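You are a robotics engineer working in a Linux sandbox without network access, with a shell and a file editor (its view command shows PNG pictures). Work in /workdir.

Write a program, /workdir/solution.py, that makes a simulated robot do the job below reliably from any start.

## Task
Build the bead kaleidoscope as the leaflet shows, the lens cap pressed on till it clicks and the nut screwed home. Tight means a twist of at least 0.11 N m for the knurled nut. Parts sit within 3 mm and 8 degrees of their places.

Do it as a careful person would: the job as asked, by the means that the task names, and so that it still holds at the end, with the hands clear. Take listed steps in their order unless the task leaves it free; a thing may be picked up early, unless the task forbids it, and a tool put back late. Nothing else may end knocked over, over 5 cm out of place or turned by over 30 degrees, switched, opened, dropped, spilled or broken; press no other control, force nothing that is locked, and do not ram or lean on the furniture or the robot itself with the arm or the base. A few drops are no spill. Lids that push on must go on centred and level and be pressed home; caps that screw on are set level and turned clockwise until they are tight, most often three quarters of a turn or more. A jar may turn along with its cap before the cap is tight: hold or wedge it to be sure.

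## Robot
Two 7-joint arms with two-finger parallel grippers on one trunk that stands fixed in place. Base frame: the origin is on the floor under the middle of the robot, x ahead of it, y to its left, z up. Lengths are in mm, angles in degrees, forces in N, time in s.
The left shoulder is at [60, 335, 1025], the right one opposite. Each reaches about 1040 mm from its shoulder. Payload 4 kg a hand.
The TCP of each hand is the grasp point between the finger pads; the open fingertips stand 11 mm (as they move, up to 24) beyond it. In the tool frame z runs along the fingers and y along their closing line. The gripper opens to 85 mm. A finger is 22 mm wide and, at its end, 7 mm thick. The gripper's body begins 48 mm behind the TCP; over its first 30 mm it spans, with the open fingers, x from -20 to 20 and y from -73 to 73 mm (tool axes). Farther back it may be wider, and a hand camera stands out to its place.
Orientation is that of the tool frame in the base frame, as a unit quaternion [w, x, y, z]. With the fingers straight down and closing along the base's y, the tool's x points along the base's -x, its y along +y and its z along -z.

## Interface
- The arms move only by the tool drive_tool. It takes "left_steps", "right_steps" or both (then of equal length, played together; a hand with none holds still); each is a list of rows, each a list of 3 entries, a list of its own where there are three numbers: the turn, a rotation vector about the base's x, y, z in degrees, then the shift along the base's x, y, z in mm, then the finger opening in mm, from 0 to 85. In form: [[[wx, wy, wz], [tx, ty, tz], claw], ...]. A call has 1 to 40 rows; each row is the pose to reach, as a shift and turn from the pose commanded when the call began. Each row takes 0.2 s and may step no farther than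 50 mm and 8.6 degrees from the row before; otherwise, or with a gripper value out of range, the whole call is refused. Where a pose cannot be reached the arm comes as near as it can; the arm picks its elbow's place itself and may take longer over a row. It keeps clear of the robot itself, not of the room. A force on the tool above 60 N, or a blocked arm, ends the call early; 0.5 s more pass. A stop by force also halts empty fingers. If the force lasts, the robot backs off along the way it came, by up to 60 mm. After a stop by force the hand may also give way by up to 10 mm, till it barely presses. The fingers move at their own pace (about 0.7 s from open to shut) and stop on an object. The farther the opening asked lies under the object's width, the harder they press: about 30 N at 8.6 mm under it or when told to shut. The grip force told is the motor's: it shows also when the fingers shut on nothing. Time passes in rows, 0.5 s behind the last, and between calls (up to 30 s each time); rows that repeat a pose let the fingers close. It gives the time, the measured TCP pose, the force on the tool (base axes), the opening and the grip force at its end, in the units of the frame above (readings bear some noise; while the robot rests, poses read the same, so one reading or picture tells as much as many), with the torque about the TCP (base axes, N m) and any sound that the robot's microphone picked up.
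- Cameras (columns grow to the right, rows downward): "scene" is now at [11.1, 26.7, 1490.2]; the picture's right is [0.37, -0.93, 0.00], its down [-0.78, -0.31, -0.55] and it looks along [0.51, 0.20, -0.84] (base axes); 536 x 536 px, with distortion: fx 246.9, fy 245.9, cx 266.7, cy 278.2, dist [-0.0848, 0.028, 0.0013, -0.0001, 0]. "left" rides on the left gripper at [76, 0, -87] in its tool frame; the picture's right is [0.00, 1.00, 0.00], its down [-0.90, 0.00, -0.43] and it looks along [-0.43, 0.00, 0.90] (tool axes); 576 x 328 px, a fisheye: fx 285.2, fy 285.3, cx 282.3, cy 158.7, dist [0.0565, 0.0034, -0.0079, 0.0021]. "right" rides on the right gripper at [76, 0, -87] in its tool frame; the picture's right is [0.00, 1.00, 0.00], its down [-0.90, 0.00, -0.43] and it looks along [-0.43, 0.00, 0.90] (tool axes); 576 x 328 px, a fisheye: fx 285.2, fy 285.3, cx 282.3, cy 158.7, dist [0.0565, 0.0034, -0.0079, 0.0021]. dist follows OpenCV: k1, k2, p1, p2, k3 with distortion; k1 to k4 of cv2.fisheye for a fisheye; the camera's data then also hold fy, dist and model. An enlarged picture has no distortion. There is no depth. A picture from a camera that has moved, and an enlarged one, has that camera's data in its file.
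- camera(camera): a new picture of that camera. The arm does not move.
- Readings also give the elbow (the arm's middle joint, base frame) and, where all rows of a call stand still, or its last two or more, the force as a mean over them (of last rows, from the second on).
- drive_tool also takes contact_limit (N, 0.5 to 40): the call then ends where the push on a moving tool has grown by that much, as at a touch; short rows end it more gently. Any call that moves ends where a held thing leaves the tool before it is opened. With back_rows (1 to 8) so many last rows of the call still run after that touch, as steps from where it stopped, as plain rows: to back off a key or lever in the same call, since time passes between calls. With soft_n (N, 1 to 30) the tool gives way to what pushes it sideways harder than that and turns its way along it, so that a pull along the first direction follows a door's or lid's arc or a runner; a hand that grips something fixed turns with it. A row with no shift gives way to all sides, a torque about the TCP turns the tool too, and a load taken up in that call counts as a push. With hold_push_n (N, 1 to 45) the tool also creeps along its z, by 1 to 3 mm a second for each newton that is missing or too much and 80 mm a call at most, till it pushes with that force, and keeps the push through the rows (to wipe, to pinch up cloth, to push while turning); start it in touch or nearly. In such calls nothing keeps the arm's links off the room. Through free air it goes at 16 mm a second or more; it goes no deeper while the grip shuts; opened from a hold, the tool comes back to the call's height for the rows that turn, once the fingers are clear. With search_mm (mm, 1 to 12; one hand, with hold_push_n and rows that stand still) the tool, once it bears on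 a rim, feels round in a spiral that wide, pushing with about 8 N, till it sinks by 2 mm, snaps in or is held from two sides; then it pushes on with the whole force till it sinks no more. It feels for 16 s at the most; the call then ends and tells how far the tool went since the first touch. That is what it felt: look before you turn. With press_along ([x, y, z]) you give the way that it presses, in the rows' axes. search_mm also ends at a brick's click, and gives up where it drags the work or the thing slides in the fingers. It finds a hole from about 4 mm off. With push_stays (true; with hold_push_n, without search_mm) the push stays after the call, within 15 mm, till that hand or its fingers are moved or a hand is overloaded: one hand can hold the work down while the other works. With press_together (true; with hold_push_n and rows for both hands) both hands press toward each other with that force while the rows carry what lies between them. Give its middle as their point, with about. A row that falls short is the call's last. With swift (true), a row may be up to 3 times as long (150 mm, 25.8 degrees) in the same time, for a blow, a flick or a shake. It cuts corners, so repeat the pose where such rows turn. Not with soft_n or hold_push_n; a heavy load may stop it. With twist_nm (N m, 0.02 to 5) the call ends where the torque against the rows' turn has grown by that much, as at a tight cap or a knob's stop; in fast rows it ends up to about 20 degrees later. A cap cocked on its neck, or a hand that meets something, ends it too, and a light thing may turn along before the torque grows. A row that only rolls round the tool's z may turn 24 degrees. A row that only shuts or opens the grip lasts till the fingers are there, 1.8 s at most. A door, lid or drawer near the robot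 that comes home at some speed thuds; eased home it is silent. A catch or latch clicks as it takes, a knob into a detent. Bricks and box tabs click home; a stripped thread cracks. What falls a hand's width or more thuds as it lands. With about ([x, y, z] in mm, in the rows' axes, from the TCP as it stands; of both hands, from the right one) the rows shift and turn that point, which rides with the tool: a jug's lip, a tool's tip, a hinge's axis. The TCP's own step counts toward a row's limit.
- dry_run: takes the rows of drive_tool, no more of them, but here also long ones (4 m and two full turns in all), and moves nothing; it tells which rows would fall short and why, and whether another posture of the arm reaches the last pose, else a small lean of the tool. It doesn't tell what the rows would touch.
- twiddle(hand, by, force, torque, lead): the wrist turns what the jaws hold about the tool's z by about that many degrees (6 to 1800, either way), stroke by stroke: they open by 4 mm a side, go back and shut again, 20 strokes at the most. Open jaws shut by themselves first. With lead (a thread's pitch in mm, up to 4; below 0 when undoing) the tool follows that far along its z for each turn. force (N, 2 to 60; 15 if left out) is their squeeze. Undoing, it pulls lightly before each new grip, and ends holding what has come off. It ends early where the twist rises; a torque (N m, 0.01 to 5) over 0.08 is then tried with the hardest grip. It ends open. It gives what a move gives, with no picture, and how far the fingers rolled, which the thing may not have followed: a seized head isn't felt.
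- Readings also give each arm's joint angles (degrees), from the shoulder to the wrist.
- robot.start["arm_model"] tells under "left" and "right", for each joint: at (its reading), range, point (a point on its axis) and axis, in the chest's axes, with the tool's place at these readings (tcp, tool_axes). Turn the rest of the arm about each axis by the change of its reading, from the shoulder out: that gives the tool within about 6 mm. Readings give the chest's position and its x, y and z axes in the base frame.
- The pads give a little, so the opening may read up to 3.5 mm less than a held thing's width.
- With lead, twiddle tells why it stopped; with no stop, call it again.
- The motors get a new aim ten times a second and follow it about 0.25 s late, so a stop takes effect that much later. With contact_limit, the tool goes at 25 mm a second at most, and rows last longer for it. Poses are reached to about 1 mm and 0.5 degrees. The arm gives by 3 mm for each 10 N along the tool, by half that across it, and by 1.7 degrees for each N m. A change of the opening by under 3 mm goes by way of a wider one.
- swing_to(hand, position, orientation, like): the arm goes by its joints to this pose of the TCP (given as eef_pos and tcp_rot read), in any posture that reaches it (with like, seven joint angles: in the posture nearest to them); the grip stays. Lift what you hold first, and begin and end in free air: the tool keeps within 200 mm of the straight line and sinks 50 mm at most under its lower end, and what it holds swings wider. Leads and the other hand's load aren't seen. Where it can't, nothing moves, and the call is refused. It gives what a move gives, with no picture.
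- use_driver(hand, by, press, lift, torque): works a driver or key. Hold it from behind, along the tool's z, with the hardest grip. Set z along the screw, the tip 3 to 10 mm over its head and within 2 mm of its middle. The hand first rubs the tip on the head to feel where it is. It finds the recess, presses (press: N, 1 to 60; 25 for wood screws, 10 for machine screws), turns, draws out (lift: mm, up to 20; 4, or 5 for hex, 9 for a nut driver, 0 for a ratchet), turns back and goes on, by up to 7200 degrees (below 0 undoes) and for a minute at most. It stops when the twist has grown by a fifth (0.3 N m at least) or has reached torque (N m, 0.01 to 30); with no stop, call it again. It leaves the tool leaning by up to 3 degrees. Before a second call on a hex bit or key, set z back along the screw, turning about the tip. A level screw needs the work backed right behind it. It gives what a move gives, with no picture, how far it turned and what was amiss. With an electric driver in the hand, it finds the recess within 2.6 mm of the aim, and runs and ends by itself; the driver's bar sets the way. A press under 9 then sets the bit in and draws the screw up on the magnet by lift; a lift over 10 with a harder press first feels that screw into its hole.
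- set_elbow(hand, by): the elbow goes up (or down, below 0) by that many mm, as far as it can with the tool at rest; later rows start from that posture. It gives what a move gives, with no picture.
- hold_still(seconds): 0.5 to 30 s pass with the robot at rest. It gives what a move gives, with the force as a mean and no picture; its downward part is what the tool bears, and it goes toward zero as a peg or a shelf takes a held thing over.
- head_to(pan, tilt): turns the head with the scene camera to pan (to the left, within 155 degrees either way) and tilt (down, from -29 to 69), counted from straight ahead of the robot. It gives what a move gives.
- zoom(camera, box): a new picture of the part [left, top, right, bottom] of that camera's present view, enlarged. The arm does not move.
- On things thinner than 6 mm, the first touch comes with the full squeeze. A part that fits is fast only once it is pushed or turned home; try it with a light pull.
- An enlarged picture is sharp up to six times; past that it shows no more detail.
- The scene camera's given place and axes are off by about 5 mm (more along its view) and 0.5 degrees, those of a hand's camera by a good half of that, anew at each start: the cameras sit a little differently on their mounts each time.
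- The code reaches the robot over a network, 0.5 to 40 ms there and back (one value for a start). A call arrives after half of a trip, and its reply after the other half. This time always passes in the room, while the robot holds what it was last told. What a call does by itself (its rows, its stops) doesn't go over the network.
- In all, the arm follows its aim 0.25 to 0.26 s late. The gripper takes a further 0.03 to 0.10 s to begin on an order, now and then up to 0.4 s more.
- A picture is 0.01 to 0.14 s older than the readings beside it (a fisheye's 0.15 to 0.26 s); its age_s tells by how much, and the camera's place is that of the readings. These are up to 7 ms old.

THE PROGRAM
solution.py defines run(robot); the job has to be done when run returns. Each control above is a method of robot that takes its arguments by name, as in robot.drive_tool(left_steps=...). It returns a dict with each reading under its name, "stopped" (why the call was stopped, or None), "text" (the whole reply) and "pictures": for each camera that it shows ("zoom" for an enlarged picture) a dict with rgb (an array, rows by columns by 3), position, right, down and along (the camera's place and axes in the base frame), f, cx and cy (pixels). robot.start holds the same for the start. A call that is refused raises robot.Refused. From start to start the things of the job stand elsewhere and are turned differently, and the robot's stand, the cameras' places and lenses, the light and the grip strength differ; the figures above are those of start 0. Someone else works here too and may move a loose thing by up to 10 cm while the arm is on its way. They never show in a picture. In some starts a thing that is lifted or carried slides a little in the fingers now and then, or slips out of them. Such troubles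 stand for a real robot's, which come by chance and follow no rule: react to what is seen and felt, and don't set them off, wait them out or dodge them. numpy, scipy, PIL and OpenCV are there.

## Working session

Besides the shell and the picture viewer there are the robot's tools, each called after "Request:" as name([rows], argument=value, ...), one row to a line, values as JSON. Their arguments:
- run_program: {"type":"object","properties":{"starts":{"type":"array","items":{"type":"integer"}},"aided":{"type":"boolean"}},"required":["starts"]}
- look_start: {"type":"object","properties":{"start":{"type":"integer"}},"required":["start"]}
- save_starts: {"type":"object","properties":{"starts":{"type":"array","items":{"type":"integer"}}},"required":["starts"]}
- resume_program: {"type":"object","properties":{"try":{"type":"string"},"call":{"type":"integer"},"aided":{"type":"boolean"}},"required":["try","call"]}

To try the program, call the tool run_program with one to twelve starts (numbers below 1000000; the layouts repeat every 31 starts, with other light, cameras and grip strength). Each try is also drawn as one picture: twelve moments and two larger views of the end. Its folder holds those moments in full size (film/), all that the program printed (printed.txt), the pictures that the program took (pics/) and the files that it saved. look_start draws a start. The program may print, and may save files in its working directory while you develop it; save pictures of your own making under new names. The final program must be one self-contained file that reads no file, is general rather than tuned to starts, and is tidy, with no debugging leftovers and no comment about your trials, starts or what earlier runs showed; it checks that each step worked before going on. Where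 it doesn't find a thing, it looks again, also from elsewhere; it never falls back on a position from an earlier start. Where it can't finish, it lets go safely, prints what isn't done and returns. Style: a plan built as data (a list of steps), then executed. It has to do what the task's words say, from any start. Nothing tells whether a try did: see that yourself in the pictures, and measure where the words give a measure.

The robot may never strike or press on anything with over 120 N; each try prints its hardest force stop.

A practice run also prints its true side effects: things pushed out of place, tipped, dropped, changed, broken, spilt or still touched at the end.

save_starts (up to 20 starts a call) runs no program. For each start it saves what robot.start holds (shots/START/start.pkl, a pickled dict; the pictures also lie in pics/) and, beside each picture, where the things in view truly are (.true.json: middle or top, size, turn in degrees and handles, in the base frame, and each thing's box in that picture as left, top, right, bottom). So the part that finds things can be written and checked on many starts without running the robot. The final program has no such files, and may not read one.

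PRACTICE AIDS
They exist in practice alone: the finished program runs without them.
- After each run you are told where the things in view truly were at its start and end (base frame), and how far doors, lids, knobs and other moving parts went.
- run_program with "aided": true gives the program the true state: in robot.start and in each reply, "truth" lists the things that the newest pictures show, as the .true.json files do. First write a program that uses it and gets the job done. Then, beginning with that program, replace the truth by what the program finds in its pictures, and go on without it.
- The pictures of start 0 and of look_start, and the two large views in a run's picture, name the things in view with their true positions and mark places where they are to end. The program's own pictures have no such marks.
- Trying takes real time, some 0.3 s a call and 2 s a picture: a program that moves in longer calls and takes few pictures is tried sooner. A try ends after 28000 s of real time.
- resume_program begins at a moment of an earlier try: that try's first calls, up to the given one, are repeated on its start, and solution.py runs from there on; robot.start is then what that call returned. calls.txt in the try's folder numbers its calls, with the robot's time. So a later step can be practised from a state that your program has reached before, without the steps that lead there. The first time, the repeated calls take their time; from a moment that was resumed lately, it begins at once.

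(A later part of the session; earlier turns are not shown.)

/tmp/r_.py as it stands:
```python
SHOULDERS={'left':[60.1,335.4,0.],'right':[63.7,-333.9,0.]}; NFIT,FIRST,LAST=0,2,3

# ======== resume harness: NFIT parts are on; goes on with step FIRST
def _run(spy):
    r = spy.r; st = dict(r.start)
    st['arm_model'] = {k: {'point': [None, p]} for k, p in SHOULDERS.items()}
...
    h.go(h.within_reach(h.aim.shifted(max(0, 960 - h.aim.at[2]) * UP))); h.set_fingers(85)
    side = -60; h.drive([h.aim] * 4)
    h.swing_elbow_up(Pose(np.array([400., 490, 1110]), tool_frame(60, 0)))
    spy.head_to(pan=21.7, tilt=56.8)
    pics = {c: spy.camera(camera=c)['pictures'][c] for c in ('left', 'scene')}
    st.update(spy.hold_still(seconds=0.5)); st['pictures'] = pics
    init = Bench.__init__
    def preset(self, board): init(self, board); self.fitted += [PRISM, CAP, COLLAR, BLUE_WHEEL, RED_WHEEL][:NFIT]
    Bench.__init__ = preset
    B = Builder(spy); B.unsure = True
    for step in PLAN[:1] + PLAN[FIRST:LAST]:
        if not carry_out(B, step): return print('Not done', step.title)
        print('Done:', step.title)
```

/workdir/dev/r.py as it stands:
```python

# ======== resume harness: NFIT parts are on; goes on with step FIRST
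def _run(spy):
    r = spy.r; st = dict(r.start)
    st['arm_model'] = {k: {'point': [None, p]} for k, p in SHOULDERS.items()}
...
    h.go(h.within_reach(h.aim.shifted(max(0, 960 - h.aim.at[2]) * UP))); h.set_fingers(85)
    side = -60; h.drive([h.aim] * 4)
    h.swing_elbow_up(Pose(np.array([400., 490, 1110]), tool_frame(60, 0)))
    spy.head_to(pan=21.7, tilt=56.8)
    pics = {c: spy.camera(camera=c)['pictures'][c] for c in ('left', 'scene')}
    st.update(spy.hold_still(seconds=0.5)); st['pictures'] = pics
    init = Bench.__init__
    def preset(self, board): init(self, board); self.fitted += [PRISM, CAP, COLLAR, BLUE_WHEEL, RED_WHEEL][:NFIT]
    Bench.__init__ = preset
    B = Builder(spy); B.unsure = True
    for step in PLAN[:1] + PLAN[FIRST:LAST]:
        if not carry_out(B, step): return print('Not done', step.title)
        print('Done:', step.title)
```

```bash
cd /workdir/dev && sed -n 1,680p src/60_builder.py
```

```text
# ---------------------------------------------------------------- the work

HOLDER_POSTURE = [45, 65, 0, 90, 0, -40, 0]
HOLDER_PITCH = 68.0
SURVEYS = [[(-230, 0), (-75, -10), (80, -10), (215, 0)],          # places to look at, in the board's frame
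           [(260, -100), (100, -120), (-60, -120), (-220, -120), (-370, -60)],
           [(-370, 90), (-170, 90), (0, 90), (170, 90), (350, 50)]]
PROBES = [0 * UP] + [0.9 * heading(yaw) for yaw in (0, 180, 60, 240, 120, 300)]
NUT_LEAD, NUT_THREAD, NUT_STROKE = 1.0, 6.5, 280.0
TWIST_AIMED_AT, TWIST_ENOUGH = 0.16, 0.135      # the second counts if the fingers keep slipping on the knurl


@dataclass
class Load:
    """A part in the fingers."""
    part: Part
    pose: Pose             # in the tool frame
    grasp: Grasp
    source: Pose           # the tool's pose when it took the part
    width: float


class Builder:
    """The left hand builds and looks; the right hand holds the tube against the nut's twist."""

    def __init__(self, robot):
        self.robot = robot
        self.hand, self.holder = Hand(robot, "left"), Hand(robot, "right")
        self.hand.partner, self.holder.partner = self.holder, self.hand
        self.eye = Eye(self.hand)
        self.bench, self.load, self.holder_rest = None, None, None
        self.cap_left = None       # the cap as it was held, and the tool's pose, when it was let go on the tube
        self.nut_axis = None       # known while the right hand keeps hold of the tube
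        self.twist = 0.0           # the highest that the nut has taken
        self.unsure = False        # whether a mishap may have moved the tube

    # ------------------------------------------------ getting about

    def lowest_point(self, tool):
        points = [tool(hand_bulk(round(self.hand.width)))]
        if self.load:
            points.append((tool * self.load.pose)(self.load.part.hull()))
        return np.vstack(points)[:, 2].min()

    def raised(self, tool):
        """The pose lifted, if need be, till hand and load pass over everything."""
        lack = self.bench.board.at[2] + CLEAR_HEIGHT - self.lowest_point(tool)
        return self.hand.within_reach(tool.shifted(max(lack, 0) * UP))

    def rise(self):
        top = self.raised(self.hand.aim)
        if top.at[2] > self.hand.aim.at[2] + 8:
            self.hand.go(top)

    def travel(self, goal):
        """Up, then across to a pose that is high enough, turning the wrist by way of straight ahead."""
        hand = self.hand
        self.rise()
        twists = [wrap(tool_yaw(pose) - hand.azimuth(pose.at)) for pose in (hand.aim, goal)]
        if abs(twists[1] - twists[0]) > 120:
            hand.go(hand.within_reach(hand.aim.turned(-twists[0], hand.aim.at)))
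        hand.go(goal)

    def over(self, point, height, behind):
        """The tool's pose with its camera looking straight down from above and behind a point."""
        ahead = self.hand.azimuth(point)
        yaw = ahead + np.clip(wrap(self.bench.board.yaw + 90 - ahead), -35, 35)
        axes = tool_frame(yaw, 25.5)
        return self.hand.within_reach(Pose(point + height * UP - behind * heading(yaw) - axes @ MOUNT.at, axes))

    def stand_back(self):
        """Raise the left hand high over the board's left end, where the right hand passes under it."""
        self.travel(self.over(self.bench.board([-FELT_HALF[0], 0, 0]), 540, 0))

    # ------------------------------------------------ looking

    def look_down(self, tool, points, margin):
        """Go to a high pose with an empty hand and take a picture that holds these points."""
        hand = self.hand
        if self.holds_load():
            raise Trouble(f"the hand still holds the {self.load.part.name}")
        self.rise()
        hand.opening = 85.0
        self.travel(self.raised(tool))
        if abs(hand.joints[2]) > 55 or abs(hand.joints[4]) > 100:
            hand.swing_elbow_up(hand.aim)
        return self.eye.zoom(points, margin)

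    def overlook(self, point, half=175, behind=60):
        """A picture from high above of the desk round a point."""
        tool = self.over(point, 420, behind)
        sides = np.array([heading(tool_yaw(tool) + angle) for angle in range(0, 360, 90)])
        return self.look_down(tool, point + half * sides, 0)

    def look_at_tube(self, behind):
        """A picture from above the tube, in which the axle stands out against the felt."""
        tube = self.bench.places[TUBE]
        return self.look_down(self.over(tube([-behind, 0, 0]), 320, 0),
                              tube((FOOT + rings((38, 135), x=AXLE_OFFSET)).points), 10)

    def note(self, views, wanted):
        """Update the places of the loose parts and of the wanted thing. True if that was seen."""
        bench = self.bench
        return wanted in bench.note(views, bench.loose() + postures(wanted) + [RING] * (RING not in bench.places))

    def find(self, part):
        """Look where the part was last seen, then everywhere else. Returns the way it rests."""
        bench = self.bench
        behind = 0 if part is TUBE and BLUE_WHEEL not in bench.fitted else 60
        for searches in range(4):
            posture = bench.posture(part)
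            if posture:
                last = bench.places[posture].at
                if self.note([self.overlook(last, 140, behind)], part):
                    return bench.posture(part)
                bench.forget(part)
                bench.dismissed += [(posture, last)] * (searches > 0)
            if searches == 3 or not any(self.note([self.overlook(bench.board([*spot, 0]))], part)
                                        for survey in SURVEYS for spot in survey):
                break
        bench.dismissed.clear()
        raise Trouble(f"the {part.name} is nowhere to be seen")

    def locate_tube(self):
        """The tube's exact pose, wherever it has got to."""
        bench = self.bench
        for _ in range(2):
            if TUBE in bench.places:
                view = self.look_at_tube(45 if CAP in bench.fitted else 10)
                seen = bench.sight_tube(view, bench.places[TUBE].at, 45)
                if seen:
                    bench.places[TUBE] = seen[1]
                    return seen[1]
            self.find(TUBE)
        raise Trouble("the tube cannot be made out")

    def look_closely(self, part):
        """Measure the part from just above it. True if it rests the way it was thought to."""
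        bench, guess = self.bench, self.bench.places[part]
        match, posture, pose = bench.measure_part(self.eye.zoom(guess(part.hull()), 22), part)
        if match < 0.52:
            bench.dismissed.append((part, guess.at))
            raise Trouble(f"the {part.name} is not where it was seen")
        bench.place(posture, pose)
        return posture is part and abs(wrap(pose.yaw - guess.yaw, part.period or 1)) < 20

    # ------------------------------------------------ taking and putting down

    def fetch(self, part):
        """Take the part upright, in a grip that suits the work; stand it up or move it first if need be."""
        for _ in range(8):
            if not self.take(self.find(part)):
                self.make_room(self.bench.posture(part))
            elif serves_the_work(self.load.part, self.load.grasp.grip) and (self.hand.pose * self.load.pose).tilt < 2:
                return
            else:
                self.put_down()
        raise Trouble(f"the {part.name} cannot be taken upright")

    def make_room(self, part):
        """Move away a neighbour that keeps the hand from a part."""
        bench, places = self.bench, self.bench.places
        others = sorted((other for other in places if other not in (part, RING)),
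                        key=lambda other: flat(places[other].at - places[part].at) - other.radius - other.height / 2)
        for count, other in enumerate(others, 1):
            if choose_grasp(bench.without(others[:count]), self.hand, part):
                if other is TUBE:
                    return self.slide_tube()
                if self.take(other):
                    return self.put_down()
        raise Trouble(f"there is no room to take hold of the {part.name}")

    def take(self, part):
        """Grip the part as it rests and lift it a little. False if there is no room for the hand."""
        hand, bench = self.hand, self.bench
        for _ in range(3):
            part = bench.posture(part)
            grasp = choose_grasp(bench, hand, part)
            if grasp is None:
                return False
            tool = grasp.tool(part, bench.places[part])
            standoff = (part.height - grasp.grip.low + 14) * UP
            hand.opening = grasp.opening
            bench.failed_grasps.append((part, grasp.yaw))      # till it has worked
            self.travel(self.raised(tool))
            hand.go(hand.within_reach(tool.shifted(standoff)), contact_limit=6)
            if self.look_closely(part):
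                self.grip(part, grasp, standoff - 6 * UP)
                bench.failed_grasps.clear()
                return True
        raise Trouble(f"it is not clear how the {part.name} lies")

    def grip(self, part, grasp, standoff):
        hand, pose, width = self.hand, self.bench.places[part], grasp.grip.span or part.width
        tool = grasp.tool(part, pose)
        hand.go(tool.shifted(standoff))
        deeper = 5 * UP * (grasp.grip.low < 1)      # a lying prism is gripped as low as the fingers get
        if hand.feel(tool.at - deeper - hand.aim.at, 3, 4):
            if hand.pose.at[2] > tool.at[2] + 4:
                raise Trouble(f"the fingers met something on their way down to the {part.name}")
            hand.move(hand.aim.shifted(0.5 * UP))
        hand.set_fingers(width - 10)
        if abs(hand.width - width) > 4.5:
            raise Trouble(f"the fingers did not close on the {part.name}")
        in_tool = hand.pose.inverse() * pose
        in_tool.at[1] = (tool.inverse() * pose).at[1]
        self.load = Load(part, in_tool, grasp, hand.aim, hand.width)
        self.bench.forget(part)
        hand.go(hand.aim.shifted(10 * UP), step=6)
        self.check_load()

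    def holds_load(self):
        return self.load is not None and abs(self.hand.width - self.load.width) < 4.5

    def check_load(self):
        if not self.holds_load():
            raise Trouble(f"the {self.load.part.name} slipped from the fingers")

    def load_is_stuck(self):
        """Try the load with a light pull."""
        self.hand.feel(16 * UP, 0.6, 4.5)
        return bool(self.hand.stopped) and self.holds_load()

    def release(self):
        self.hand.set_fingers(self.hand.width + 12)
        self.load = None

    def low_route(self, goal):
        """Poses that carry the load to goal as low as is safe, or None."""
        hand, load = self.hand, self.load
        if not hand.reaches(goal) or crowding(self.bench.gaps(goal(hand_bulk(load.grasp.opening)))) > 8:
            return None
        bulk = np.vstack([hand_bulk(round(hand.width))[::3], load.pose(load.part.hull())])
        base = max(goal.at[2], hand.aim.at[2] - 10)
        for lift in (12, 30, 95, CLEAR_HEIGHT):
            ends = [Pose(np.append(pose.at[:2], base + lift), pose.axes) for pose in (hand.aim, goal)]
            way = between(*ends, np.linspace(0, 1, 14))
            if hand.reaches(*way) and all(self.lowest_point(pose) > self.bench.board.at[2] + 5
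                                          and self.bench.gaps(pose(bulk)).min() > 5 for pose in way):
                return ends
        return None

    def resting_poses(self, spot):
        """Poses of the tool that set the load on a spot, turned the way it is best worked on."""
        hand, part, grip = self.hand, self.load.part, self.load.grasp.grip
        start, ahead = hand.aim * self.load.pose, hand.azimuth(spot)
        if grip.turn:
            frames = [tool_frame(ahead + aside, grip.pitch + grip.turn) for aside in (0, 25, -25, 50, -50)]
            tools = [Pose(spot - axes @ self.load.pose(part.height / 2 * UP), axes) for axes in frames]
            return [tool.shifted((spot[2] - self.lowest_point(tool)) * UP) for tool in tools]
        twist = 0
        if part is TUBE or part.period == 360:
            twist = tool_yaw(hand.aim) - start.yaw + (self.axle_yaw(spot) - ahead) * (part is TUBE)
            twist = np.clip(wrap(twist), grip.pitch - YAW_PLAY, YAW_PLAY - grip.pitch)
        return [hand.aim.turned(ahead + twist + aside - tool_yaw(hand.aim), start.at).shifted(spot - start.at)
                for aside in (0, 25, -25)]

    def easy_to_take_again(self, goal):
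        """Would the load, put down so, leave room for the grip that it needs next?"""
        part, bench = self.load.part, self.bench.without([])
        if part is TUBE or self.load.grasp.grip.turn:
            return True
        bench.place(part, self.footprint(goal * self.load.pose))
        grasp = choose_grasp(bench, self.hand, part)
        return grasp is not None and (grasp.grip.turn or serves_the_work(part, grasp.grip))

    def goals_on_felt(self):
        """(cost, tool pose) for each way to set the load on the felt."""
        hand, load = self.hand, self.load
        part = postures(load.part)[0] if load.grasp.grip.turn else load.part
        distance = EASY_REACH + (45 if load.grasp.grip.turn else -45 if part in FALLEN_PARTS else 0)
        spots = free_spots(self.bench, hand, part, (hand.aim * load.pose).at, distance)
        return [(rank + 30 * choice, goal) for rank, spot in enumerate(spots[:300:2])
                for choice, goal in enumerate(self.resting_poses(spot))]

    def goals_on_rim(self):
        """(cost, tool pose) for each way to lay the load along the rim."""
        goals = [place * self.load.pose.inverse() for place in places_on_rim(self.bench)]
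        twists = [abs(wrap(tool_yaw(goal) - self.hand.azimuth(goal.at))) for goal in goals]
        return [(twist + flat(goal.at - self.hand.aim.at) / 10, goal)
                for twist, goal in zip(twists, goals) if twist < 90]

    def way_down(self):
        """(goal, route) to a free place for the load; failing that, back to where it came from."""
        hand, load = self.hand, self.load
        options = self.goals_on_rim() if load.grasp.grip.span else self.goals_on_felt()
        for _, goal in sorted(options, key=lambda option: option[0]):
            route = self.low_route(goal)
            if route and self.easy_to_take_again(goal):
                return goal, route
        return load.source, [self.raised(hand.aim), self.raised(load.source)]

    def put_down(self):
        """Set the load on a free place. A fallen part is turned on the way, or brought nearer for that."""
        hand, load = self.hand, self.load
        goal, route = self.way_down()
        hand.go(route[0], step=25)
        hand.go(route[1], step=25)
        hand.move(goal.shifted(10 * UP), step=25, contact_limit=8)
        hand.feel(-30 * UP, 1.2)
        self.bench.place(load.part, self.footprint(hand.pose * load.pose))
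< truncated lines 302-341 >
....8 * load.part.radius, 24 if load.part.seat[0] else 38) + max(load.grasp.grip.pitch - 36, 0) / 3
        axes = turn([0, 0, yaw - tool_yaw(hand.aim)]) @ hand.aim.axes
        underside = tube([load.part.seat[0], 0, AXLE_HEIGHT + 18]) - back * heading(yaw)
        return Pose(underside - axes @ load.pose.at, axes)

    def measure_load(self, view):
        """Where the load sits now; it may have slid down in the fingers."""
        part, guess, options = self.load.part, self.hand.pose * self.load.pose, []
        for slid in np.arange(0, 11, 1.5):
            pose = nudge(view, part.outline, guess.shifted(-slid * UP), 3.2)
            pose = fit([view], part.outline, pose, part.freedom, (0.3, 0.15))
            match = view.match(part.outline.placed(pose), 0.2)
            options.append((match - 0.012 * slid - 0.03 * flat(pose.at - guess.at), pose))
        score, pose = max(options, key=lambda option: option[0])
        if score < 0.25:
            raise Trouble(f"the {part.name} lies askew in the fingers")
        self.load.pose = self.hand.pose.inverse() * pose
        view.hide(pose(part.hull()))

    def measure_seat(self, view):
        """The foot of the axis that the load goes onto."""
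        guess, seat = self.bench.places[TUBE], self.load.part.seat[0]
        outline = self.bench.axle_outline(view, guess) if seat else TUBE.outline
        tube = fit([view], outline, nudge(view, outline, guess, 5.6), "xy", (0.3, 0.15))
        if view.match(outline.placed(tube), 0.3) < 0.4:
            raise Trouble("the tube is not where it was seen")
        self.bench.places[TUBE] = tube
        return tube([seat, 0, 0])

    def line_up(self):
        """Measure load and seat in one picture. Returns the foot of the seat's axis."""
        self.travel(self.hover_pose())
        self.check_load()
        part, tube = self.load.part, self.bench.places[TUBE]
        load = (self.hand.pose * self.load.pose)(rings((min(part.radius, 20) + 4, part.height)).points)
        seat = rings((14, AXLE_HEIGHT), (14, BOSS_HEIGHT), x=AXLE_OFFSET) if part.seat[0] else rings((24, MOUTH_HEIGHT))
        view = self.eye.zoom(np.vstack([load, tube(seat.points)]))
        self.measure_load(view)
        return self.measure_seat(view)

    def load_height(self, foot):
        return (self.hand.pose * self.load.pose).at[2] - foot[2]

    def lower(self, foot, entrance, deep_enough):
        """Bring the load over its seat and down till it rests. True if it got that deep."""
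        hand, load = self.hand, self.load
        above = hand.pose.shifted(foot - (hand.pose * load.pose).at)
        hand.go(above.shifted((AXLE_HEIGHT + 16) * UP), step=20)
        hand.move(above.shifted((entrance + 10) * UP), contact_limit=3)
        for aside in PROBES:
            hand.steer(above.shifted(aside + (max(self.load_height(foot), entrance) + 2.5) * UP))
            for push in (3,) if load.part is CAP else (3, 7):
                hand.feel((load.part.seat[2] - 8 - self.load_height(foot)) * UP, 1.6, push)
                self.check_load()
                if self.load_height(foot) < deep_enough:
                    return True
        slid = self.load_height(foot) - entrance
        if 2 < slid < 12:            # it rests on the entrance, which tells its true height
            load.pose = hand.pose.inverse() * (hand.pose * load.pose).shifted(-slid * UP)
        return False

    def mount(self, entrance, deep_enough):
        """The load's height is known only roughly, so each further try asks for a little less."""
        for allowance in (0, 1, 2):
            if self.lower(self.line_up(), entrance, deep_enough + allowance):
                return
        raise Trouble(f"the {self.load.part.name} does not go into place")

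    # ------------------------------------------------ the steps

    def survey(self, _):
        board = find_board(View(self.robot.start["pictures"]["scene"]))
        for pan in (0, 45, -45):
            if board is None:
                self.robot.head_to(pan=pan, tilt=50)
                board = find_board(View(self.robot.camera(camera="scene")["pictures"]["scene"]))
        if board is None:
            raise Trouble("the bead board is nowhere to be seen")
        self.bench = bench = Bench(board)
        side = self.holder.azimuth(board.at) - 38
        self.holder_rest = Pose(self.holder.shoulder + 620 * heading(side), tool_frame(side, HOLDER_PITCH))
        self.holder.swing(self.holder_rest, HOLDER_POSTURE)
        self.hand.swing_elbow_up(self.over(board([*SURVEYS[0][0], 0]), 420, 60))
        views = [self.overlook(board([*spot, 0])) for spot in SURVEYS[0]]
        bench.board = fit(views, FELT_EDGE, board, "xyzc", (8, 4, 2, 1, 0.5))
        self.note(views, TUBE)
        for part in (TUBE, *bench.loose()):
            if not bench.posture(part):
                self.find(part)

    def stand_tube(self, part):
        self.locate_tube()
        if not self.tube_stands_well(part):
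            if self.take(part):
                self.put_down()
            else:
                self.make_room(part)
            self.locate_tube()

    def check_tube(self):
        """After a mishap the tube may stand elsewhere: find it, and draw it back if it is out of easy reach."""
        if self.unsure:
            tube = self.locate_tube()
            if flat(tube.at - self.hand.shoulder) > EASY_REACH + 70:
                self.slide_tube()
            self.unsure = False

    def slide_on(self, part):
        self.check_tube()
        self.fetch(part)
        entrance = AXLE_HEIGHT if part.seat[0] else MOUTH_HEIGHT
        self.mount(entrance, entrance - 15)
        self.release()

    def set_cap(self, part):
        """Set the cap over the tube's mouth. If the last try left it cocked there, take it off first."""
        hand = self.hand
        if self.cap_left and not self.has_clicked(part):
            (load, tool), self.cap_left = self.cap_left, None
            hand.opening = load.width + 12
            self.travel(self.raised(tool))
            hand.go(tool, contact_limit=4)
            hand.set_fingers(part.width - 10)
            self.load = load
            self.recover()
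        self.check_tube()
        self.fetch(part)
        hand.sounds = ""
        self.mount(MOUTH_HEIGHT, MOUTH_HEIGHT - 4.8)
        self.cap_left = self.load, hand.aim
        self.release()

    def press_home(self, part):
        """Press on the cap's rim with both fingertips."""
        hand, tube = self.hand, self.bench.places[TUBE]
        above = Grasp(Grip(36, part.height + 10, 0), self.facing(tube), 0).tool(part, tube * standing(part.seat))
        hand.opening = 28.0
        self.travel(self.raised(above))
        hand.go(above, contact_limit=5)
        hand.feel(-27 * UP, 0.7, 22)
        hand.go(above)

    def start_nut(self, part):
        """Set the nut on the axle, turn it back, then on by one stroke, and try it with a light pull."""
        hand = self.hand
        self.check_tube()
        self.fetch(part)
        self.line_up()
        self.hold_tube()
        for _ in range(3):
            self.lower(self.line_up(), AXLE_HEIGHT, np.inf)
            axis = (hand.aim * self.load.pose).at
            hand.roll(wrap(tool_yaw(hand.aim) - hand.azimuth(axis)) - NUT_STROKE / 2, axis, 8)
            hand.roll(NUT_STROKE, axis, 8, twist_nm=0.08, hold_push_n=3)
            if self.load_is_stuck():
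                self.bench.fitted.append(part)
                self.nut_axis = axis
                return self.release()
        raise Trouble("the nut does not catch its thread")

    def hold_tube(self):
        holder, tube = self.holder, self.bench.places[TUBE]
        axes = tool_frame(holder.azimuth(tube.at), HOLDER_PITCH)
        grip = Pose(tube([0, 0, 48]) - 8 * axes[:, 2], axes)
        holder.opening = 62.0
        holder.go(holder.within_reach(grip.shifted(-150 * axes[:, 2] + 60 * UP)))
        holder.go(grip.shifted(-70 * axes[:, 2]))
        holder.go(grip, contact_limit=5)
        holder.set_fingers(TUBE.width - 14)
        if abs(holder.width - TUBE.width) > 4:
            raise Trouble("the right hand did not get hold of the tube")

    def let_go_of_tube(self):
        holder, self.nut_axis = self.holder, None
        if np.linalg.norm(holder.pose.at - self.holder_rest.at) > 20:
            holder.set_fingers(62)
            holder.move(holder.aim.shifted(-70 * holder.aim.axes[:, 2]), step=20)
            holder.move(holder.within_reach(holder.aim.shifted(-80 * holder.aim.axes[:, 2] + 60 * UP)))
            holder.move(self.holder_rest)

    def screw_home(self, part):
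        """Spin the nut down the thread, stroke by stroke, till it is tight."""
        hand, stalls = self.hand, 0
        if self.nut_axis is None:
            self.nut_axis = self.locate_tube()(part.seat)
            self.stand_back()
            self.hold_tube()
        ahead = hand.azimuth(self.nut_axis)
        grip = Pose(np.append(self.nut_axis[:2], self.bench.places[TUBE].at[2] + part.seat[2] + fingertip(part.width)),
                    tool_frame(ahead - NUT_STROKE / 2, 0))
        hand.opening = part.width + 14
        if angle_between(hand.aim, grip) > 30:
            self.travel(self.raised(grip))
        for _ in range(14):
            hand.go(grip.turned(tool_yaw(hand.aim) - tool_yaw(grip), grip.at), contact_limit=5)
            hand.roll(wrap(tool_yaw(hand.aim) - ahead) - NUT_STROKE / 2, grip.at, 23)
            hand.set_fingers(part.width - 10)
            if abs(hand.width - part.width) > 4:
                raise Trouble("the fingers did not close on the nut")
            hand.roll(NUT_STROKE, grip.at, 23, NUT_LEAD, twist_nm=0.08)
            if hand.stopped:
                stalls += 1
                self.tighten()
            hand.set_fingers(part.width + 14)
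            if self.twist > (TWIST_AIMED_AT if stalls < 4 else TWIST_ENOUGH):
                return self.let_go_of_tube()
        raise Trouble("the nut turns without getting tight")

    def tighten(self):
        """Turn on by small steps and note the highest twist."""
        hand = self.hand
        for _ in range(10):
            hand.roll(2.5, hand.aim.at, 1.5)
            twists = []
            for _ in range(3):
                hand.drive([hand.aim])
                twists.append(hand.torque[2])
            self.twist = max(self.twist, np.mean(twists))
            if self.twist > TWIST_AIMED_AT:
                return

    def clear_hands(self, _):
        self.let_go_of_tube()
        self.travel(self.over(self.bench.places[TUBE].at, 420, 150))

    # ------------------------------------------------ the checks

    def all_found(self, _):
        return self.bench is not None and all(map(self.bench.posture, (TUBE, *self.bench.loose())))

    def tube_stands_well(self, _):
        tube = self.bench.places.get(TUBE)
        if tube is None or abs(wrap(tube.yaw - self.axle_yaw(tube.at))) > 35:
            return False
        best = free_spots(self.bench, self.hand, TUBE, tube.at)[0]
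        return spot_cost(self.bench, self.hand, TUBE, tube.at) < spot_cost(self.bench, self.hand, TUBE, best) + 3

    def is_seated(self, part, higher=0):
        """Look at the tube from above: is the part on it, at its height or by so much higher?"""
        bench = self.bench
        if bench.posture(part):
            return False
        if TUBE not in bench.places:
            self.find(TUBE)
        before = list(bench.fitted)
        for behind in (45, 75):
            view = self.look_at_tube(behind)
            bench.fitted = before + [part] * (part not in before)
            seen = bench.sight_tube(view, bench.places[TUBE].at, 45)
            if seen and bench.shows_at_seat(view, part, seen[1].shifted(higher * UP)):
                bench.places[TUBE] = seen[1]
                return True
            bench.fitted = before
        return False

    def has_clicked(self, _):
        return "snap" in self.hand.sounds or "click" in self.hand.sounds

    def is_started(self, part):
        return part in self.bench.fitted or self.is_seated(part, NUT_THREAD)

    def is_tight(self, part):
        return self.twist > TWIST_ENOUGH and self.is_seated(part)

    def hands_are_clear(self, _):
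        return all(flat(hand.pose.at - self.bench.places[TUBE].at) > 100 for hand in (self.hand, self.holder))

    def recover(self):
        """After a mishap: both hands let go safely and draw back."""
        if self.bench is None:
            return
        self.unsure = True
        self.bench.prism_slides |= self.load is not None and self.load.part is LYING_PRISM
        if self.holds_load() and self.load_is_stuck():
            self.release()
        if self.holder_rest:
            self.let_go_of_tube()
        if self.holds_load():
            self.rise()
            self.put_down()
        self.release()
        self.rise()


# ---------------------------------------------------------------- the plan

@dataclass
class Step:
    title: str
    do: object
    check: object
    part: Part = None
    tries: int = 5


PLAN = [
    Step("find the board and the parts", Builder.survey, Builder.all_found, tries=2),
    Step("stand the tube within easy reach", Builder.stand_tube, Builder.tube_stands_well, TUBE),
    Step("slide the mirror prism into the tube", Builder.slide_on, Builder.is_seated, PRISM),
    Step("set the lens cap on the tube", Builder.set_cap, Builder.is_seated, CAP),
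    Step("press the lens cap on till it clicks", Builder.press_home, Builder.has_clicked, CAP, tries=3),
    Step("put the spacer collar on the axle", Builder.slide_on, Builder.is_seated, COLLAR),
    Step("put the blue wheel on the axle", Builder.slide_on, Builder.is_seated, BLUE_WHEEL),
    Step("put the red wheel on the axle", Builder.slide_on, Builder.is_seated, RED_WHEEL),
    Step("start the knurled nut on its thread", Builder.start_nut, Builder.is_started, NUT),
    Step("screw the knurled nut home", Builder.screw_home, Builder.is_tight, NUT, tries=3),
    Step("take both hands away", Builder.clear_hands, Builder.hands_are_clear),
]


def carry_out(builder, step):
    """Try a step till its check holds. True if it does."""
    mishaps = (Trouble, builder.robot.Refused)
    for _ in range(step.tries):
        try:
            try:
                step.do(builder, step.part)
            except mishaps as mishap:
                print(f"{step.title}: {mishap}")
                builder.recover()
            if step.check(builder, step.part):
                return True
        except mishaps as mishap:
            print(f"{step.title}: {mishap}")
    return False


def run(robot):
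    builder = Builder(robot)
    for number, step in enumerate(PLAN):
        if not carry_out(builder, step):
            print("Not done:", "; ".join(left.title for left in PLAN[number:]))
            return
        print("Done:", step.title)
    print(f"Finished. The nut was tightened with {builder.twist:.2f} N m.")
```

```bash
cd /workdir/dev && ls src && cat rs.sh && cat tr.sh && cat mk.sh && cat spy.py && sed -n 1,200p src/50*.py | head -260
```

```text
10_geometry.py
20_vision.py
30_board.py
35_parts.py
38_bench.py
40_hand.py
50_grasps.py
60_builder.py
#!/bin/bash
# rs.sh NFIT FIRST LAST [extra]
cd /workdir/dev; (echo "SHOULDERS={'left':[60.1,335.4,0.],'right':[63.7,-333.9,0.]}; NFIT,FIRST,LAST=$1,$2,$3"; cat r.py $4) > /tmp/r_.py; ./mk.sh /tmp/r_.py
#!/bin/bash
# tr.sh RUN_startS [from] [to] [all]
f=/workdir/runs/$1/trace.txt
if [ -n "$4" ]; then awk -v a=${2:-0} -v b=${3:-9999} '$1>=a && $1<=b' $f | cut -c1-190; else grep -v "  \. [lr] \| view \|noted\|Done" $f | awk -v a=${2:-0} -v b=${3:-9999} '$1>=a && $1<=b' | cut -c1-150; fi
#!/bin/bash
cd /workdir/dev; if [ "$1" = final ]; then cat src/*.py > ../solution.py; else cat src/*.py spy.py $1 > ../solution.py; fi; python3 -m py_compile ../solution.py; python3 -m pyflakes ../solution.py 2>/dev/null | grep -v redefinition; date


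# ======== dev only
import pickle, time, sys, builtins
np.set_printoptions(precision=1, suppress=True, linewidth=200)
WALL = [4200]; TRUTH = {}; SAID = []
NAMES = {TUBE: 'kaleidoscope tube', PRISM: 'mirror prism', CAP: 'lens cap', COLLAR: 'spacer collar', BLUE_WHEEL: 'blue bead wheel', RED_WHEEL: 'red bead wheel', NUT: 'knurled nut'}
_log = open('trace.txt', 'w'); _t0 = time.time(); SPY = []
def log(*a):
    builtins.print('%3d %4.0f %4.0f' % (SPY[0].n, SPY[0].t, time.time() - _t0), ' '.join(map(str, a)).replace('array', '').replace('np.float64', '').replace("'", '').replace('Grasp(grip=Grip', ''), file=_log, flush=True)
def print(*a):
    log('##', *a)
    if not str(a[0]).startswith((' ', 'Done')):
        builtins.print(SPY[0].n, *[str(x)[:150] for x in a]); SAID.append(a[0])
        if SAID.count(a[0]) >= 3 or sum('nowhere' in s for s in SAID) > 1: raise Enough
def key(p): return p.name + ('#%d' % postures(p).index(p) if p in FALLEN_PARTS else '')
def tru(part):
    t = TRUTH.get(NAMES.get(postures(part)[0]))
    if not t: return None
    at = np.array([*t['centre'][:2], t['foot_top_z'][0]], float)
    if part is PRISM: at -= 3.3 * heading(t['yaw'])
    if part is TUBE: at -= 1.85 * heading(t['yaw'])
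    return at, t['yaw'], t['tilt']
class Spy:
    def __init__(s, r):
        s.r = r; s.start = r.start; s.Refused = r.Refused; s.n = 0; s.t = 0; s.take(r.start); SPY.append(s)
    def take(s, r):
        for t in r.get('truth', []): TRUTH[t['name']] = dict(t, seen=s.n)
        s.t = r.get('t', s.t)
    def __getattr__(s, name):
        def f(**kw):
            if time.time() - _t0 > WALL[0]: raise Enough
            r = getattr(s.r, name)(**kw); s.n += 1; s.take(r)
            if name not in ('zoom', 'camera'):
                h = 'right' if 'right_steps' in kw or kw.get('hand') == 'right' else 'left'
                log(' .', h[0], len(kw.get(h + '_steps', [])), *[(k[:5], v) for k, v in kw.items() if k in ('contact_limit', 'twist_nm')], r[h + '_eef_pos'], 'F', r[h + '_contact_force'], 'Tz', r[h + '_wrist_torque'][2],
                    'w', r[h + '_gripper_width'], r[h + '_grasp_force'], 'j', np.round(r[h + '_joint angles']).astype(int), (r['stopped'] or '')[8:60], r.get('heard', ''))
            return r
        return f
_zoom = Eye.zoom
_count = [0]
def zoom(self, *a, **k):
    v = _zoom(self, *a, **k)
    by = sys._getframe(1).f_code.co_name
    if by == 'look_down': by = sys._getframe(2).f_code.co_name
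    lens = {k: x for k, x in v.lens.items() if k != 'rgb'}
    B = BUILDER[0]; st = None
    if B.bench: st = dict(board=(B.bench.board.at, B.bench.board.axes), fitted=[p.name for p in B.bench.fitted], places={key(p): (x.at, x.axes) for p, x in B.bench.places.items()},
                          load=B.load and (key(B.load.part), B.load.pose.at, B.load.pose.axes))
    pickle.dump(dict(lens=lens, png=cv2.imencode('.png', v.lens['rgb'])[1], at=v.pose.at, axes=v.pose.axes, tcp=(self.hand.pose.at, self.hand.pose.axes),
                     width=self.hand.width, truth=dict(TRUTH), call=self.hand.robot.n, state=st, by=by), open('view%03d.pkl' % _count[0], 'wb'))
    log('view', _count[0], by)
    _count[0] += 1
    return v
Eye.zoom = zoom
def after(cls, name, say):
    f = getattr(cls, name)
    def g(self, *a, **k):
        before = self.load and self.load.pose.at.copy() if cls is Builder else None
        r = f(self, *a, **k); say(self, a, r, before); return r
    setattr(cls, name, g)
def err(part, pose):
    t = tru(part)
    return (pose.at, round(pose.yaw)) + ((('err', pose.at - t[0], round(wrap(pose.yaw - t[1], 120 if part is PRISM else 360)) if part in (TUBE, PRISM) else '', 'tilt', t[2]),) if t else ())
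after(Bench, 'note', lambda s, a, r, b: log('noted', *[(key(s.posture(p)), s.places[s.posture(p)].at.round().astype(int)) for p in r]))
after(Builder, 'locate_tube', lambda s, a, r, b: log('TUBE', *err(TUBE, r)))
after(Builder, 'look_closely', lambda s, a, r, b: log('close', r, key(s.bench.posture(a[0])), *err(a[0], s.bench.places[s.bench.posture(a[0])])))
after(Builder, 'take', lambda s, a, r, b: log('TOOK', key(s.load.part), 'p%d l%d t%d y%d' % (s.load.grasp.grip.pitch, s.load.grasp.grip.low, s.load.grasp.grip.turn, wrap(s.load.grasp.yaw)), s.load.pose.at, 'w', s.hand.width) if r else log('NO ROOM', a[0].name))
after(Builder, 'put_down', lambda s, a, r, b: log('PUT', s.hand.pose.at))
after(Builder, 'find', lambda s, a, r, b: log('found', key(r), *err(r, s.bench.places[r])))
after(Builder, 'measure_load', lambda s, a, r, b: log('load', s.load.pose.at, 'moved', s.load.pose.at - b, *err(s.load.part, s.hand.pose * s.load.pose)))
after(Builder, 'measure_seat', lambda s, a, r, b: log('seat', r, 'match %.2f' % a[0].match((s.bench.axle_outline(a[0], s.bench.places[TUBE]) if s.load.part.seat[0] else TUBE.outline).placed(s.bench.places[TUBE]), .3), *err(TUBE, s.bench.places[TUBE])))
after(Builder, 'lower', lambda s, a, r, b: log('lowered', r, 'height %.1f' % s.load_height(a[0]), tru(s.load.part), tru(TUBE)))
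after(Builder, 'is_seated', lambda s, a, r, b: log('SEATED', a[0].name, r, *err(TUBE, s.bench.places[TUBE]), tru(a[0])))
after(Builder, 'tighten', lambda s, a, r, b: log('twist', s.twist))
for st in PLAN:
    st.do, st.check = getattr(Builder, st.do.__name__), getattr(Builder, st.check.__name__)
BUILDER = []
_init = Builder.__init__
def init(self, robot): BUILDER.append(self); _init(self, robot)
Builder.__init__ = init
_run = run
class Enough(BaseException): pass
def run(robot):
    try: _run(Spy(robot))
    except Enough: builtins.print('ABORTED')
    builtins.print('twist %.2f wall %.0f' % (BUILDER[0].twist, time.time() - _t0))

# ---------------------------------------------------------------- choosing grasps and places

CLEAR_HEIGHT = AXLE_HEIGHT + 22      # over the felt: whatever travels keeps above this
EASY_REACH = 555.0                   # from the shoulder, level
YAW_PLAY = 125.0                     # how far the wrist is turned from straight ahead, at most


@dataclass
class Grasp:
    grip: Grip
    yaw: float
    opening: float

    def tool(self, part, pose):
        """The tool's pose for this grasp on a part standing at pose."""
        yaw, middle = self.yaw, pose.at
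        if part is PRISM:            # one finger on a face, the other on the edge opposite
            yaw += wrap(pose.yaw + 90 - yaw, 60)
            middle = middle + 3.3 * heading(max((pose.yaw + corner for corner in (0, 120, 240)),
                                                key=lambda edge: abs(heading(edge) @ heading(yaw + 90))))
        elif part.period:            # across a part that lies on its side, or by its ends
            yaw += wrap(pose.yaw + 90 * bool(self.grip.span) - yaw, 180)
            middle = pose([self.grip.along, 0, 0])
        axes, side = tool_frame(yaw, self.grip.pitch), np.copysign(1, self.grip.pitch)
        lowest_corner = middle + self.grip.low * UP - side * max(2, 11 - abs(self.grip.pitch) / 4) * heading(yaw)
        return Pose(lowest_corner - axes @ [-11 * side, 0, fingertip(self.grip.span or part.width)], axes)


def serves_the_work(part, grip):
    """Parts go on upright, and the nut is turned by a hand that points straight down."""
    return part not in FALLEN_PARTS and not (part is NUT and grip.pitch)


def crowding(gaps):
    """The cost of passing so close to things; infinite if too close."""
    return np.inf if gaps.min() < 1 else 0.25 * np.sum(np.maximum(7 - gaps, 0) ** 2)


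def grasp_yaws(part, pose, grip):
    if part is PRISM:
        return pose.yaw + np.arange(30, 360, 60)
    if grip.span:
        return pose.yaw + 90, pose.yaw - 90
    return pose.yaw + np.arange(0, 360, (part.period if grip.turn else min(part.period, 180)) or 10)


def usable_grips(bench, part, pose):
    """A part that leans on the rim is first laid flat. A prism that the fingers slide off is first carried
    by its ends and laid along the rim, where they reach under its edges."""
    if part is LYING_PRISM and bench.lies_along_rim(pose):
        return part.grips
    if part is LYING_PRISM and bench.prism_slides:
        return BY_THE_ENDS
    return [grip for grip in part.grips if not (grip.turn and bench.touches_rim(part, pose))]


def choose_grasp(bench, hand, part):
    """The grasp that keeps best clear of everything and that the arm reaches with ease, or None."""
    pose = bench.places[part]
    ahead, options = hand.azimuth(pose.at), []
    for grip, play in product(usable_grips(bench, part, pose), (16, 8)):
        for yaw in grasp_yaws(part, pose, grip):
            twist = abs(wrap(yaw - ahead))
            cost = grip.cost + twist / 40 + (play < 16) + (part is TUBE) * abs(wrap(yaw - pose.yaw)) / 30
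            cost += 5 * sum(other is part and abs(wrap(yaw - failed)) < 35 for other, failed in bench.failed_grasps)
            if twist <= YAW_PLAY - abs(grip.pitch):
                options.append((cost, Grasp(grip, yaw, min((grip.span or part.width) + play, 85))))
    best, choice = np.inf, None
    for cost, grasp in sorted(options, key=lambda option: option[0]):
        tool = grasp.tool(part, pose)
        lift = CLEAR_HEIGHT * UP * (part is not TUBE)
        if cost < best and hand.reaches(tool, tool.shifted(lift / 3)):
            cost += crowding(bench.gaps(tool(hand_bulk(grasp.opening)))) + 25 * (not hand.reaches(tool.shifted(lift)))
            if cost < best:
                best, choice = cost, grasp
    return choice


def spot_cost(bench, hand, part, at, distance=EASY_REACH):
    """How badly a place suits a part: it should be at easy reach and leave room round the others."""
    cost = (max(abs(flat(at - hand.shoulder) - distance) - 25, 0) / 30) ** 2
    cost += max(bench.board.inverse()(at)[1] - 30, 0) / 20
    if part is TUBE:
        cost += (max(flat(at - hand.shoulder * [1, -1, 1]) - 900, 0) / 20) ** 2      # for the other arm
    for other, pose in bench.places.items():
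        if other is not part:
            room = flat(at - pose.at) - part.radius - other.radius
            wanted = 15 if other is RING else 75 if TUBE in (part, other) else 35
            cost += np.inf if room < 6 else (max(wanted - room, 0) / 18) ** 2
    return cost if bench.beyond_felt(at) < -part.radius - 6 else np.inf


def free_spots(bench, hand, part, start, distance=EASY_REACH):
    """Places on the felt for a part that comes from start, best first."""
    spots = level_grid(bench.board, FELT_HALF, 12).reshape(-1, 3)
    costs = np.array([spot_cost(bench, hand, part, at, distance) + flat(at - start) / 150 for at in spots])
    return [spots[index] for index in np.argsort(costs) if np.isfinite(costs[index])]


def places_on_rim(bench):
    """Free places for the prism, lying along the board's left or front rim, either way round."""
    x, y = -FELT_HALF - RIM_WIDTH / 2 + 0.5
    places = [(x, along, 90) for along in range(-70, 71, 20)] + [(along, y, 0) for along in range(-190, 191, 20)]
    poses = [bench.board * standing([*at, RIM_HEIGHT], yaw + flip) for *at, yaw in places for flip in (0, 180)]
    return [pose for pose in poses if bench.gaps(pose(LYING_PRISM.hull()))[:-2].min() > 6]
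```

```bash
cd /workdir && sed -n 60,90p runs/044_start120/calls.txt | tr '\n' ';'; echo; ls -d runs/*start77 runs/*start119; cat dev/r.py; sed -n 1,175p dev/src/40_hand.py; grep -n -A8 "^CAP" dev/src/35_parts.py; grep -n "MOUTH_HEIGHT\|BOSS_HEIGHT" dev/src/35_parts.py | head -4
```

```text
60 123.3 s drive_tool;61 123.4 s zoom;62 125.1 s drive_tool;63 128.4 s drive_tool;64 129.3 s drive_tool;65 131.8 s drive_tool;66 132.8 s drive_tool;67 134.1 s drive_tool;68 135.1 s drive_tool;69 137.3 s drive_tool;70 138.4 s drive_tool;71 139.8 s drive_tool;72 141.1 s drive_tool;73 141.2 s zoom;74 142.9 s drive_tool;75 145.9 s drive_tool;76 151.9 s drive_tool;77 152.9 s drive_tool;78 154.2 s drive_tool;79 156.9 s drive_tool;80 157.0 s zoom;81 159.5 s drive_tool;82 165.8 s drive_tool;83 165.9 s zoom;84 167.7 s drive_tool;85 169.6 s drive_tool;86 171.7 s drive_tool;87 171.7 s zoom;88 174.6 s drive_tool;89 174.6 s zoom;90 177.6 s drive_tool;
runs/027_start77
runs/028_start77
runs/039_start119

# ======== resume harness: NFIT parts are on; goes on with step FIRST
def _run(spy):
    r = spy.r; st = dict(r.start)
    st['arm_model'] = {k: {'point': [None, p]} for k, p in SHOULDERS.items()}
    spy.start = st; h = Hand(spy, 'left'); h.partner = Hand(spy, 'right'); h.set_fingers(h.width + 12)
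    h.go(h.within_reach(h.aim.shifted(max(0, 960 - h.aim.at[2]) * UP))); h.set_fingers(85)
    side = -60; h.drive([h.aim] * 4)
    h.swing_elbow_up(Pose(np.array([400., 490, 1110]), tool_frame(60, 0)))
    spy.head_to(pan=21.7, tilt=56.8)
    pics = {c: spy.camera(camera=c)['pictures'][c] for c in ('left', 'scene')}
    st.update(spy.hold_still(seconds=0.5)); st['pictures'] = pics
    init = Bench.__init__
    def preset(self, board): init(self, board); self.fitted += [PRISM, CAP, COLLAR, BLUE_WHEEL, RED_WHEEL][:NFIT]
    Bench.__init__ = preset
    B = Builder(spy); B.unsure = True
    for step in PLAN[:1] + PLAN[FIRST:LAST]:
        if not carry_out(B, step): return print('Not done', step.title)
        print('Done:', step.title)
# ---------------------------------------------------------------- the arms

WRIST_BEHIND_TCP = 309.0
WRIST_NEAREST, WRIST_FARTHEST = 275.0, 712.0
HANDS_APART = 5.0


def fingertip(opening):
    """How far the fingertips stand beyond the TCP."""
    return float(np.interp(opening, [0, 14, 28, 40, 56, 70, 85], [23.8, 24.2, 23.7, 22.4, 19.5, 15.8, 10.8]))


def finger_corners(opening):
    corners = np.array([[x, opening / 2 + y, z] for x in (-12.5, 12.5) for y, z in
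                        ((-1.5, -40), (-1.5, fingertip(opening) + 1.5), (9, fingertip(opening) + 1.5), (24, -40))])
    return corners, corners * [1, -1, 1]


@lru_cache(None)
def hand_bulk(opening):
    """Points that fill the fingers, the gripper, the wrist, the camera and the plug opposite, in the tool frame."""
    y, tip = opening / 2, fingertip(opening)
    boxes = [((-11, 11), (y, y + 7.5), (tip - 19, tip), 4), ((-11, 11), (y, y + 15), (tip - 38, tip - 19), 7),
             ((-17, 17), (y, y + 32), (tip - 60, tip - 38), 9), ((-20, 20), (0, 70), (-95, -48), 10),
             ((-38, 38), (0, 43), (-142, -80), 14), ((-46, 46), (0, 46), (-310, -142), 23),
             ((55, 95), (0, 18), (-110, -72), 10), ((40, 85), (0, 47), (-190, -140), 16),
             ((-56, -40), (0, 19), (-128, -82), 10)]
    half = np.vstack([list(product(*(np.linspace(a, b, int((b - a) / step) + 2) for a, b in sides)))
                      for *sides, step in boxes])
    return np.vstack([half, half * [1, -1, 1]])


def between(start, goal, shares):
    twist = turn_of(goal.axes @ start.axes.T)
    return [Pose(start.at + share * (goal.at - start.at), turn(share * twist) @ start.axes) for share in shares]


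class Hand:
    """One arm and its gripper. aim is the pose last commanded, pose the one last measured."""

    def __init__(self, robot, side):
        self.robot, self.side, self.sounds, self.partner = robot, side, "", None
        self.shoulder = np.add(robot.start["chest position"], robot.start["arm_model"][side]["point"][1])
        self.read(robot.start)
        self.aim, self.opening = self.pose, min(self.width, 85.0)

    def read(self, reply):
        def value(name):
            return np.array(reply[f"{self.side}_{name}"], float)
        self.pose = Pose(value("eef_pos"), Rotation.from_quat(np.roll(value("tcp_rot"), -1)).as_matrix())
        self.force, self.torque = value("contact_force"), value("wrist_torque")
        self.width, self.joints = float(value("gripper_width")), value("joint angles")
        self.stopped = reply["stopped"]
        self.sounds += str(reply.get("heard", ""))

    def azimuth(self, point):
        return bearing(point - self.shoulder)

    def wrist_distance(self, pose):
        return float(np.linalg.norm(pose([0, 0, -WRIST_BEHIND_TCP]) - self.shoulder))

    def reaches(self, *poses):
        return all(WRIST_NEAREST <= self.wrist_distance(pose) <= WRIST_FARTHEST for pose in poses)

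    def within_reach(self, pose):
        """The pose, moved level toward or away from the shoulder as far as it takes."""
        outward = heading(self.azimuth(pose([0, 0, -WRIST_BEHIND_TCP])))
        options = (pose.shifted(way * by * outward) for by in range(0, 600, 4) for way in (1, -1))
        return next((option for option in options if self.reaches(option)), pose)

    def bulk(self, pose):
        return pose(hand_bulk(round(max(self.width, self.opening))))

    def nears_partner(self, poses):
        """Would the hand come too close to the other one on its way through these poses?"""
        other = cKDTree(self.partner.bulk(self.partner.pose))
        gaps = [other.query(self.bulk(pose), distance_upper_bound=HANDS_APART)[0].min() for pose in (self.aim, *poses)]
        return min(gaps) < gaps[0] - 1

    def drive(self, poses, **options):
        """One call through these poses. True if it ran to its end."""
        if self.nears_partner(poses):
            raise Trouble(f"the {self.partner.side} hand is in the way")
        rows = [[turn_of(pose.axes @ self.aim.axes.T).tolist(), (pose.at - self.aim.at).tolist(), float(self.opening)]
                for pose in poses]
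        self.read(self.robot.drive_tool(**{f"{self.side}_steps": rows}, **options))
        off = max(np.linalg.norm(self.pose.at - poses[-1].at), 2 * angle_between(self.pose, poses[-1]))
        arrived = not self.stopped and (off < 3.5 or np.linalg.norm(self.force) > 6)
        self.aim = poses[-1] if arrived else self.pose
        return arrived

    def move(self, goal, step=45.0, **options):
        """A straight move that starts and ends softly, at most step mm a row. True if it arrived."""
        steps = max(np.linalg.norm(goal.at - self.aim.at) / step, angle_between(self.aim, goal) / 8)
        count = int(np.pi / 2 * steps) + 1
        poses = between(self.aim, goal, (1 - np.cos(np.arange(1, count + 1) * np.pi / count)) / 2) + [goal]
        return all(self.drive(poses[first:first + 40], **options) for first in range(0, len(poses), 40))

    def go(self, goal, **options):
        if not (self.move(goal, **options) or not self.stopped and self.move(goal, **options)):
            raise Trouble(f"the {self.side} hand did not get through ({self.stopped or 'out of reach'})")

    def steer(self, goal):
        """A short move that makes up for the gap between the commanded and the measured place."""
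        self.drive([goal.shifted(self.aim.at - self.pose.at)] * 2)

    def feel(self, by, step, limit=3.0):
        """A slow, even move that ends at a touch. True if it touched."""
        count = min(40, int(np.linalg.norm(by) / step) + 1)
        poses = between(self.aim, self.aim.shifted(by), np.arange(1, count + 1) / count)
        return not self.drive(poses, contact_limit=limit)

    def roll(self, angle, pivot, step, lead=0.0, **options):
        """Turn clockwise about an upright axis, sinking by lead mm a turn. Returns the angle turned."""
        start, before = self.aim, self.pose
        angles = np.linspace(0, angle, int(abs(angle) / step) + 2)[1:]
        poses = [start.turned(-a, pivot).shifted(-lead * a / 360 * UP) for a in angles]
        if self.drive(poses, **options):
            return angle
        return np.sign(angle) * ((np.sign(angle) * (tool_yaw(before) - tool_yaw(self.pose)) + 5) % 360 - 5)

    def set_fingers(self, opening):
        self.opening = float(np.clip(opening, 0, 85))
        self.drive([self.aim] * 2)

    def swing(self, goal, like):
        """Go by the joints, into the posture nearest to like."""
        quaternion = np.roll(Rotation.from_matrix(goal.axes).as_quat(), 1)
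        self.read(self.robot.swing_to(hand=self.side, position=goal.at.tolist(),
                                      orientation=quaternion.tolist(), like=[float(a) for a in like]))
        self.aim = self.pose
        self.go(goal)

    def swing_elbow_up(self, goal):
        ahead = self.azimuth(goal.at)
        self.swing(goal, [-ahead, 20, 0, 100, 0, 45, wrap(ahead - tool_yaw(goal))])


class Eye:
    """The camera on a hand."""

    def __init__(self, hand):
        self.hand, self.lens = hand, hand.robot.start["pictures"][hand.side]
        self.mount = measure_mount(self.lens)
        self.offset = (given_pose(self.lens) * MOUNT.inverse()).at - hand.pose.at

    def zoom(self, points, margin=6):
        """An enlarged picture that holds these points."""
        pixels = View(self.lens, self.hand.pose * self.mount).project(points).reshape(-1, 2)
        size = np.array(self.lens["rgb"].shape[1::-1])
        half = np.clip(np.ptp(pixels, axis=0).max() / 2 + margin, 48, size.min() / 2)
        middle = np.clip((pixels.min(axis=0) + pixels.max(axis=0)) / 2, half, size - half)
        box = [int(edge) for edge in (*(middle - half), *(middle + half))]
        picture = self.hand.robot.zoom(camera=self.hand.side, box=box)["pictures"]["zoom"]
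        view = View(picture, (given_pose(picture) * MOUNT.inverse() * self.mount).shifted(-self.offset))
        for finger in finger_corners(self.hand.width):
            view.hide(self.hand.pose(finger))
        return view


141:CAP = Part("lens cap", ((0, 20.5, 12),), rings((20.4, 12), (13.3, 12)),
142-           rings((20.5, 11), (19.6, 12), (13.8, 12), (13.1, 11.3)), white_in_brass,
143-           41, leaning_grips(2, 5.5), (0, 0, 91))
144-COLLAR = Part("spacer collar", ((0, 6.5, 14),), rings((6.5, 14), (3.5, 14)),
145-              rings((6.5, 14), (4.1, 14), (3.3, 13.2), (3.3, 0.8)), white_with_hole,
146-              13, leaning_grips(2, 6), (AXLE_OFFSET, 0, 97.5))
147-BLUE_WHEEL = Part("blue wheel", looks=blue_beads, seat=(AXLE_OFFSET, 0, 112), **WHEEL)
148-RED_WHEEL = Part("red wheel", looks=red_beads, seat=(AXLE_OFFSET, 0, 129), **WHEEL)
149-NUT = Part("knurled nut", ((0, 13.2, 15),), rings((12.8, 15), (3.5, 15)),
4:MOUTH_HEIGHT, BOSS_HEIGHT = 99.0, 97.0
135:TUBE = Part("tube", ((0, 31, 6), (0, 17.2, MOUTH_HEIGHT), (AXLE_OFFSET, 6, BOSS_HEIGHT), (AXLE_OFFSET, 3, AXLE_HEIGHT)),
```

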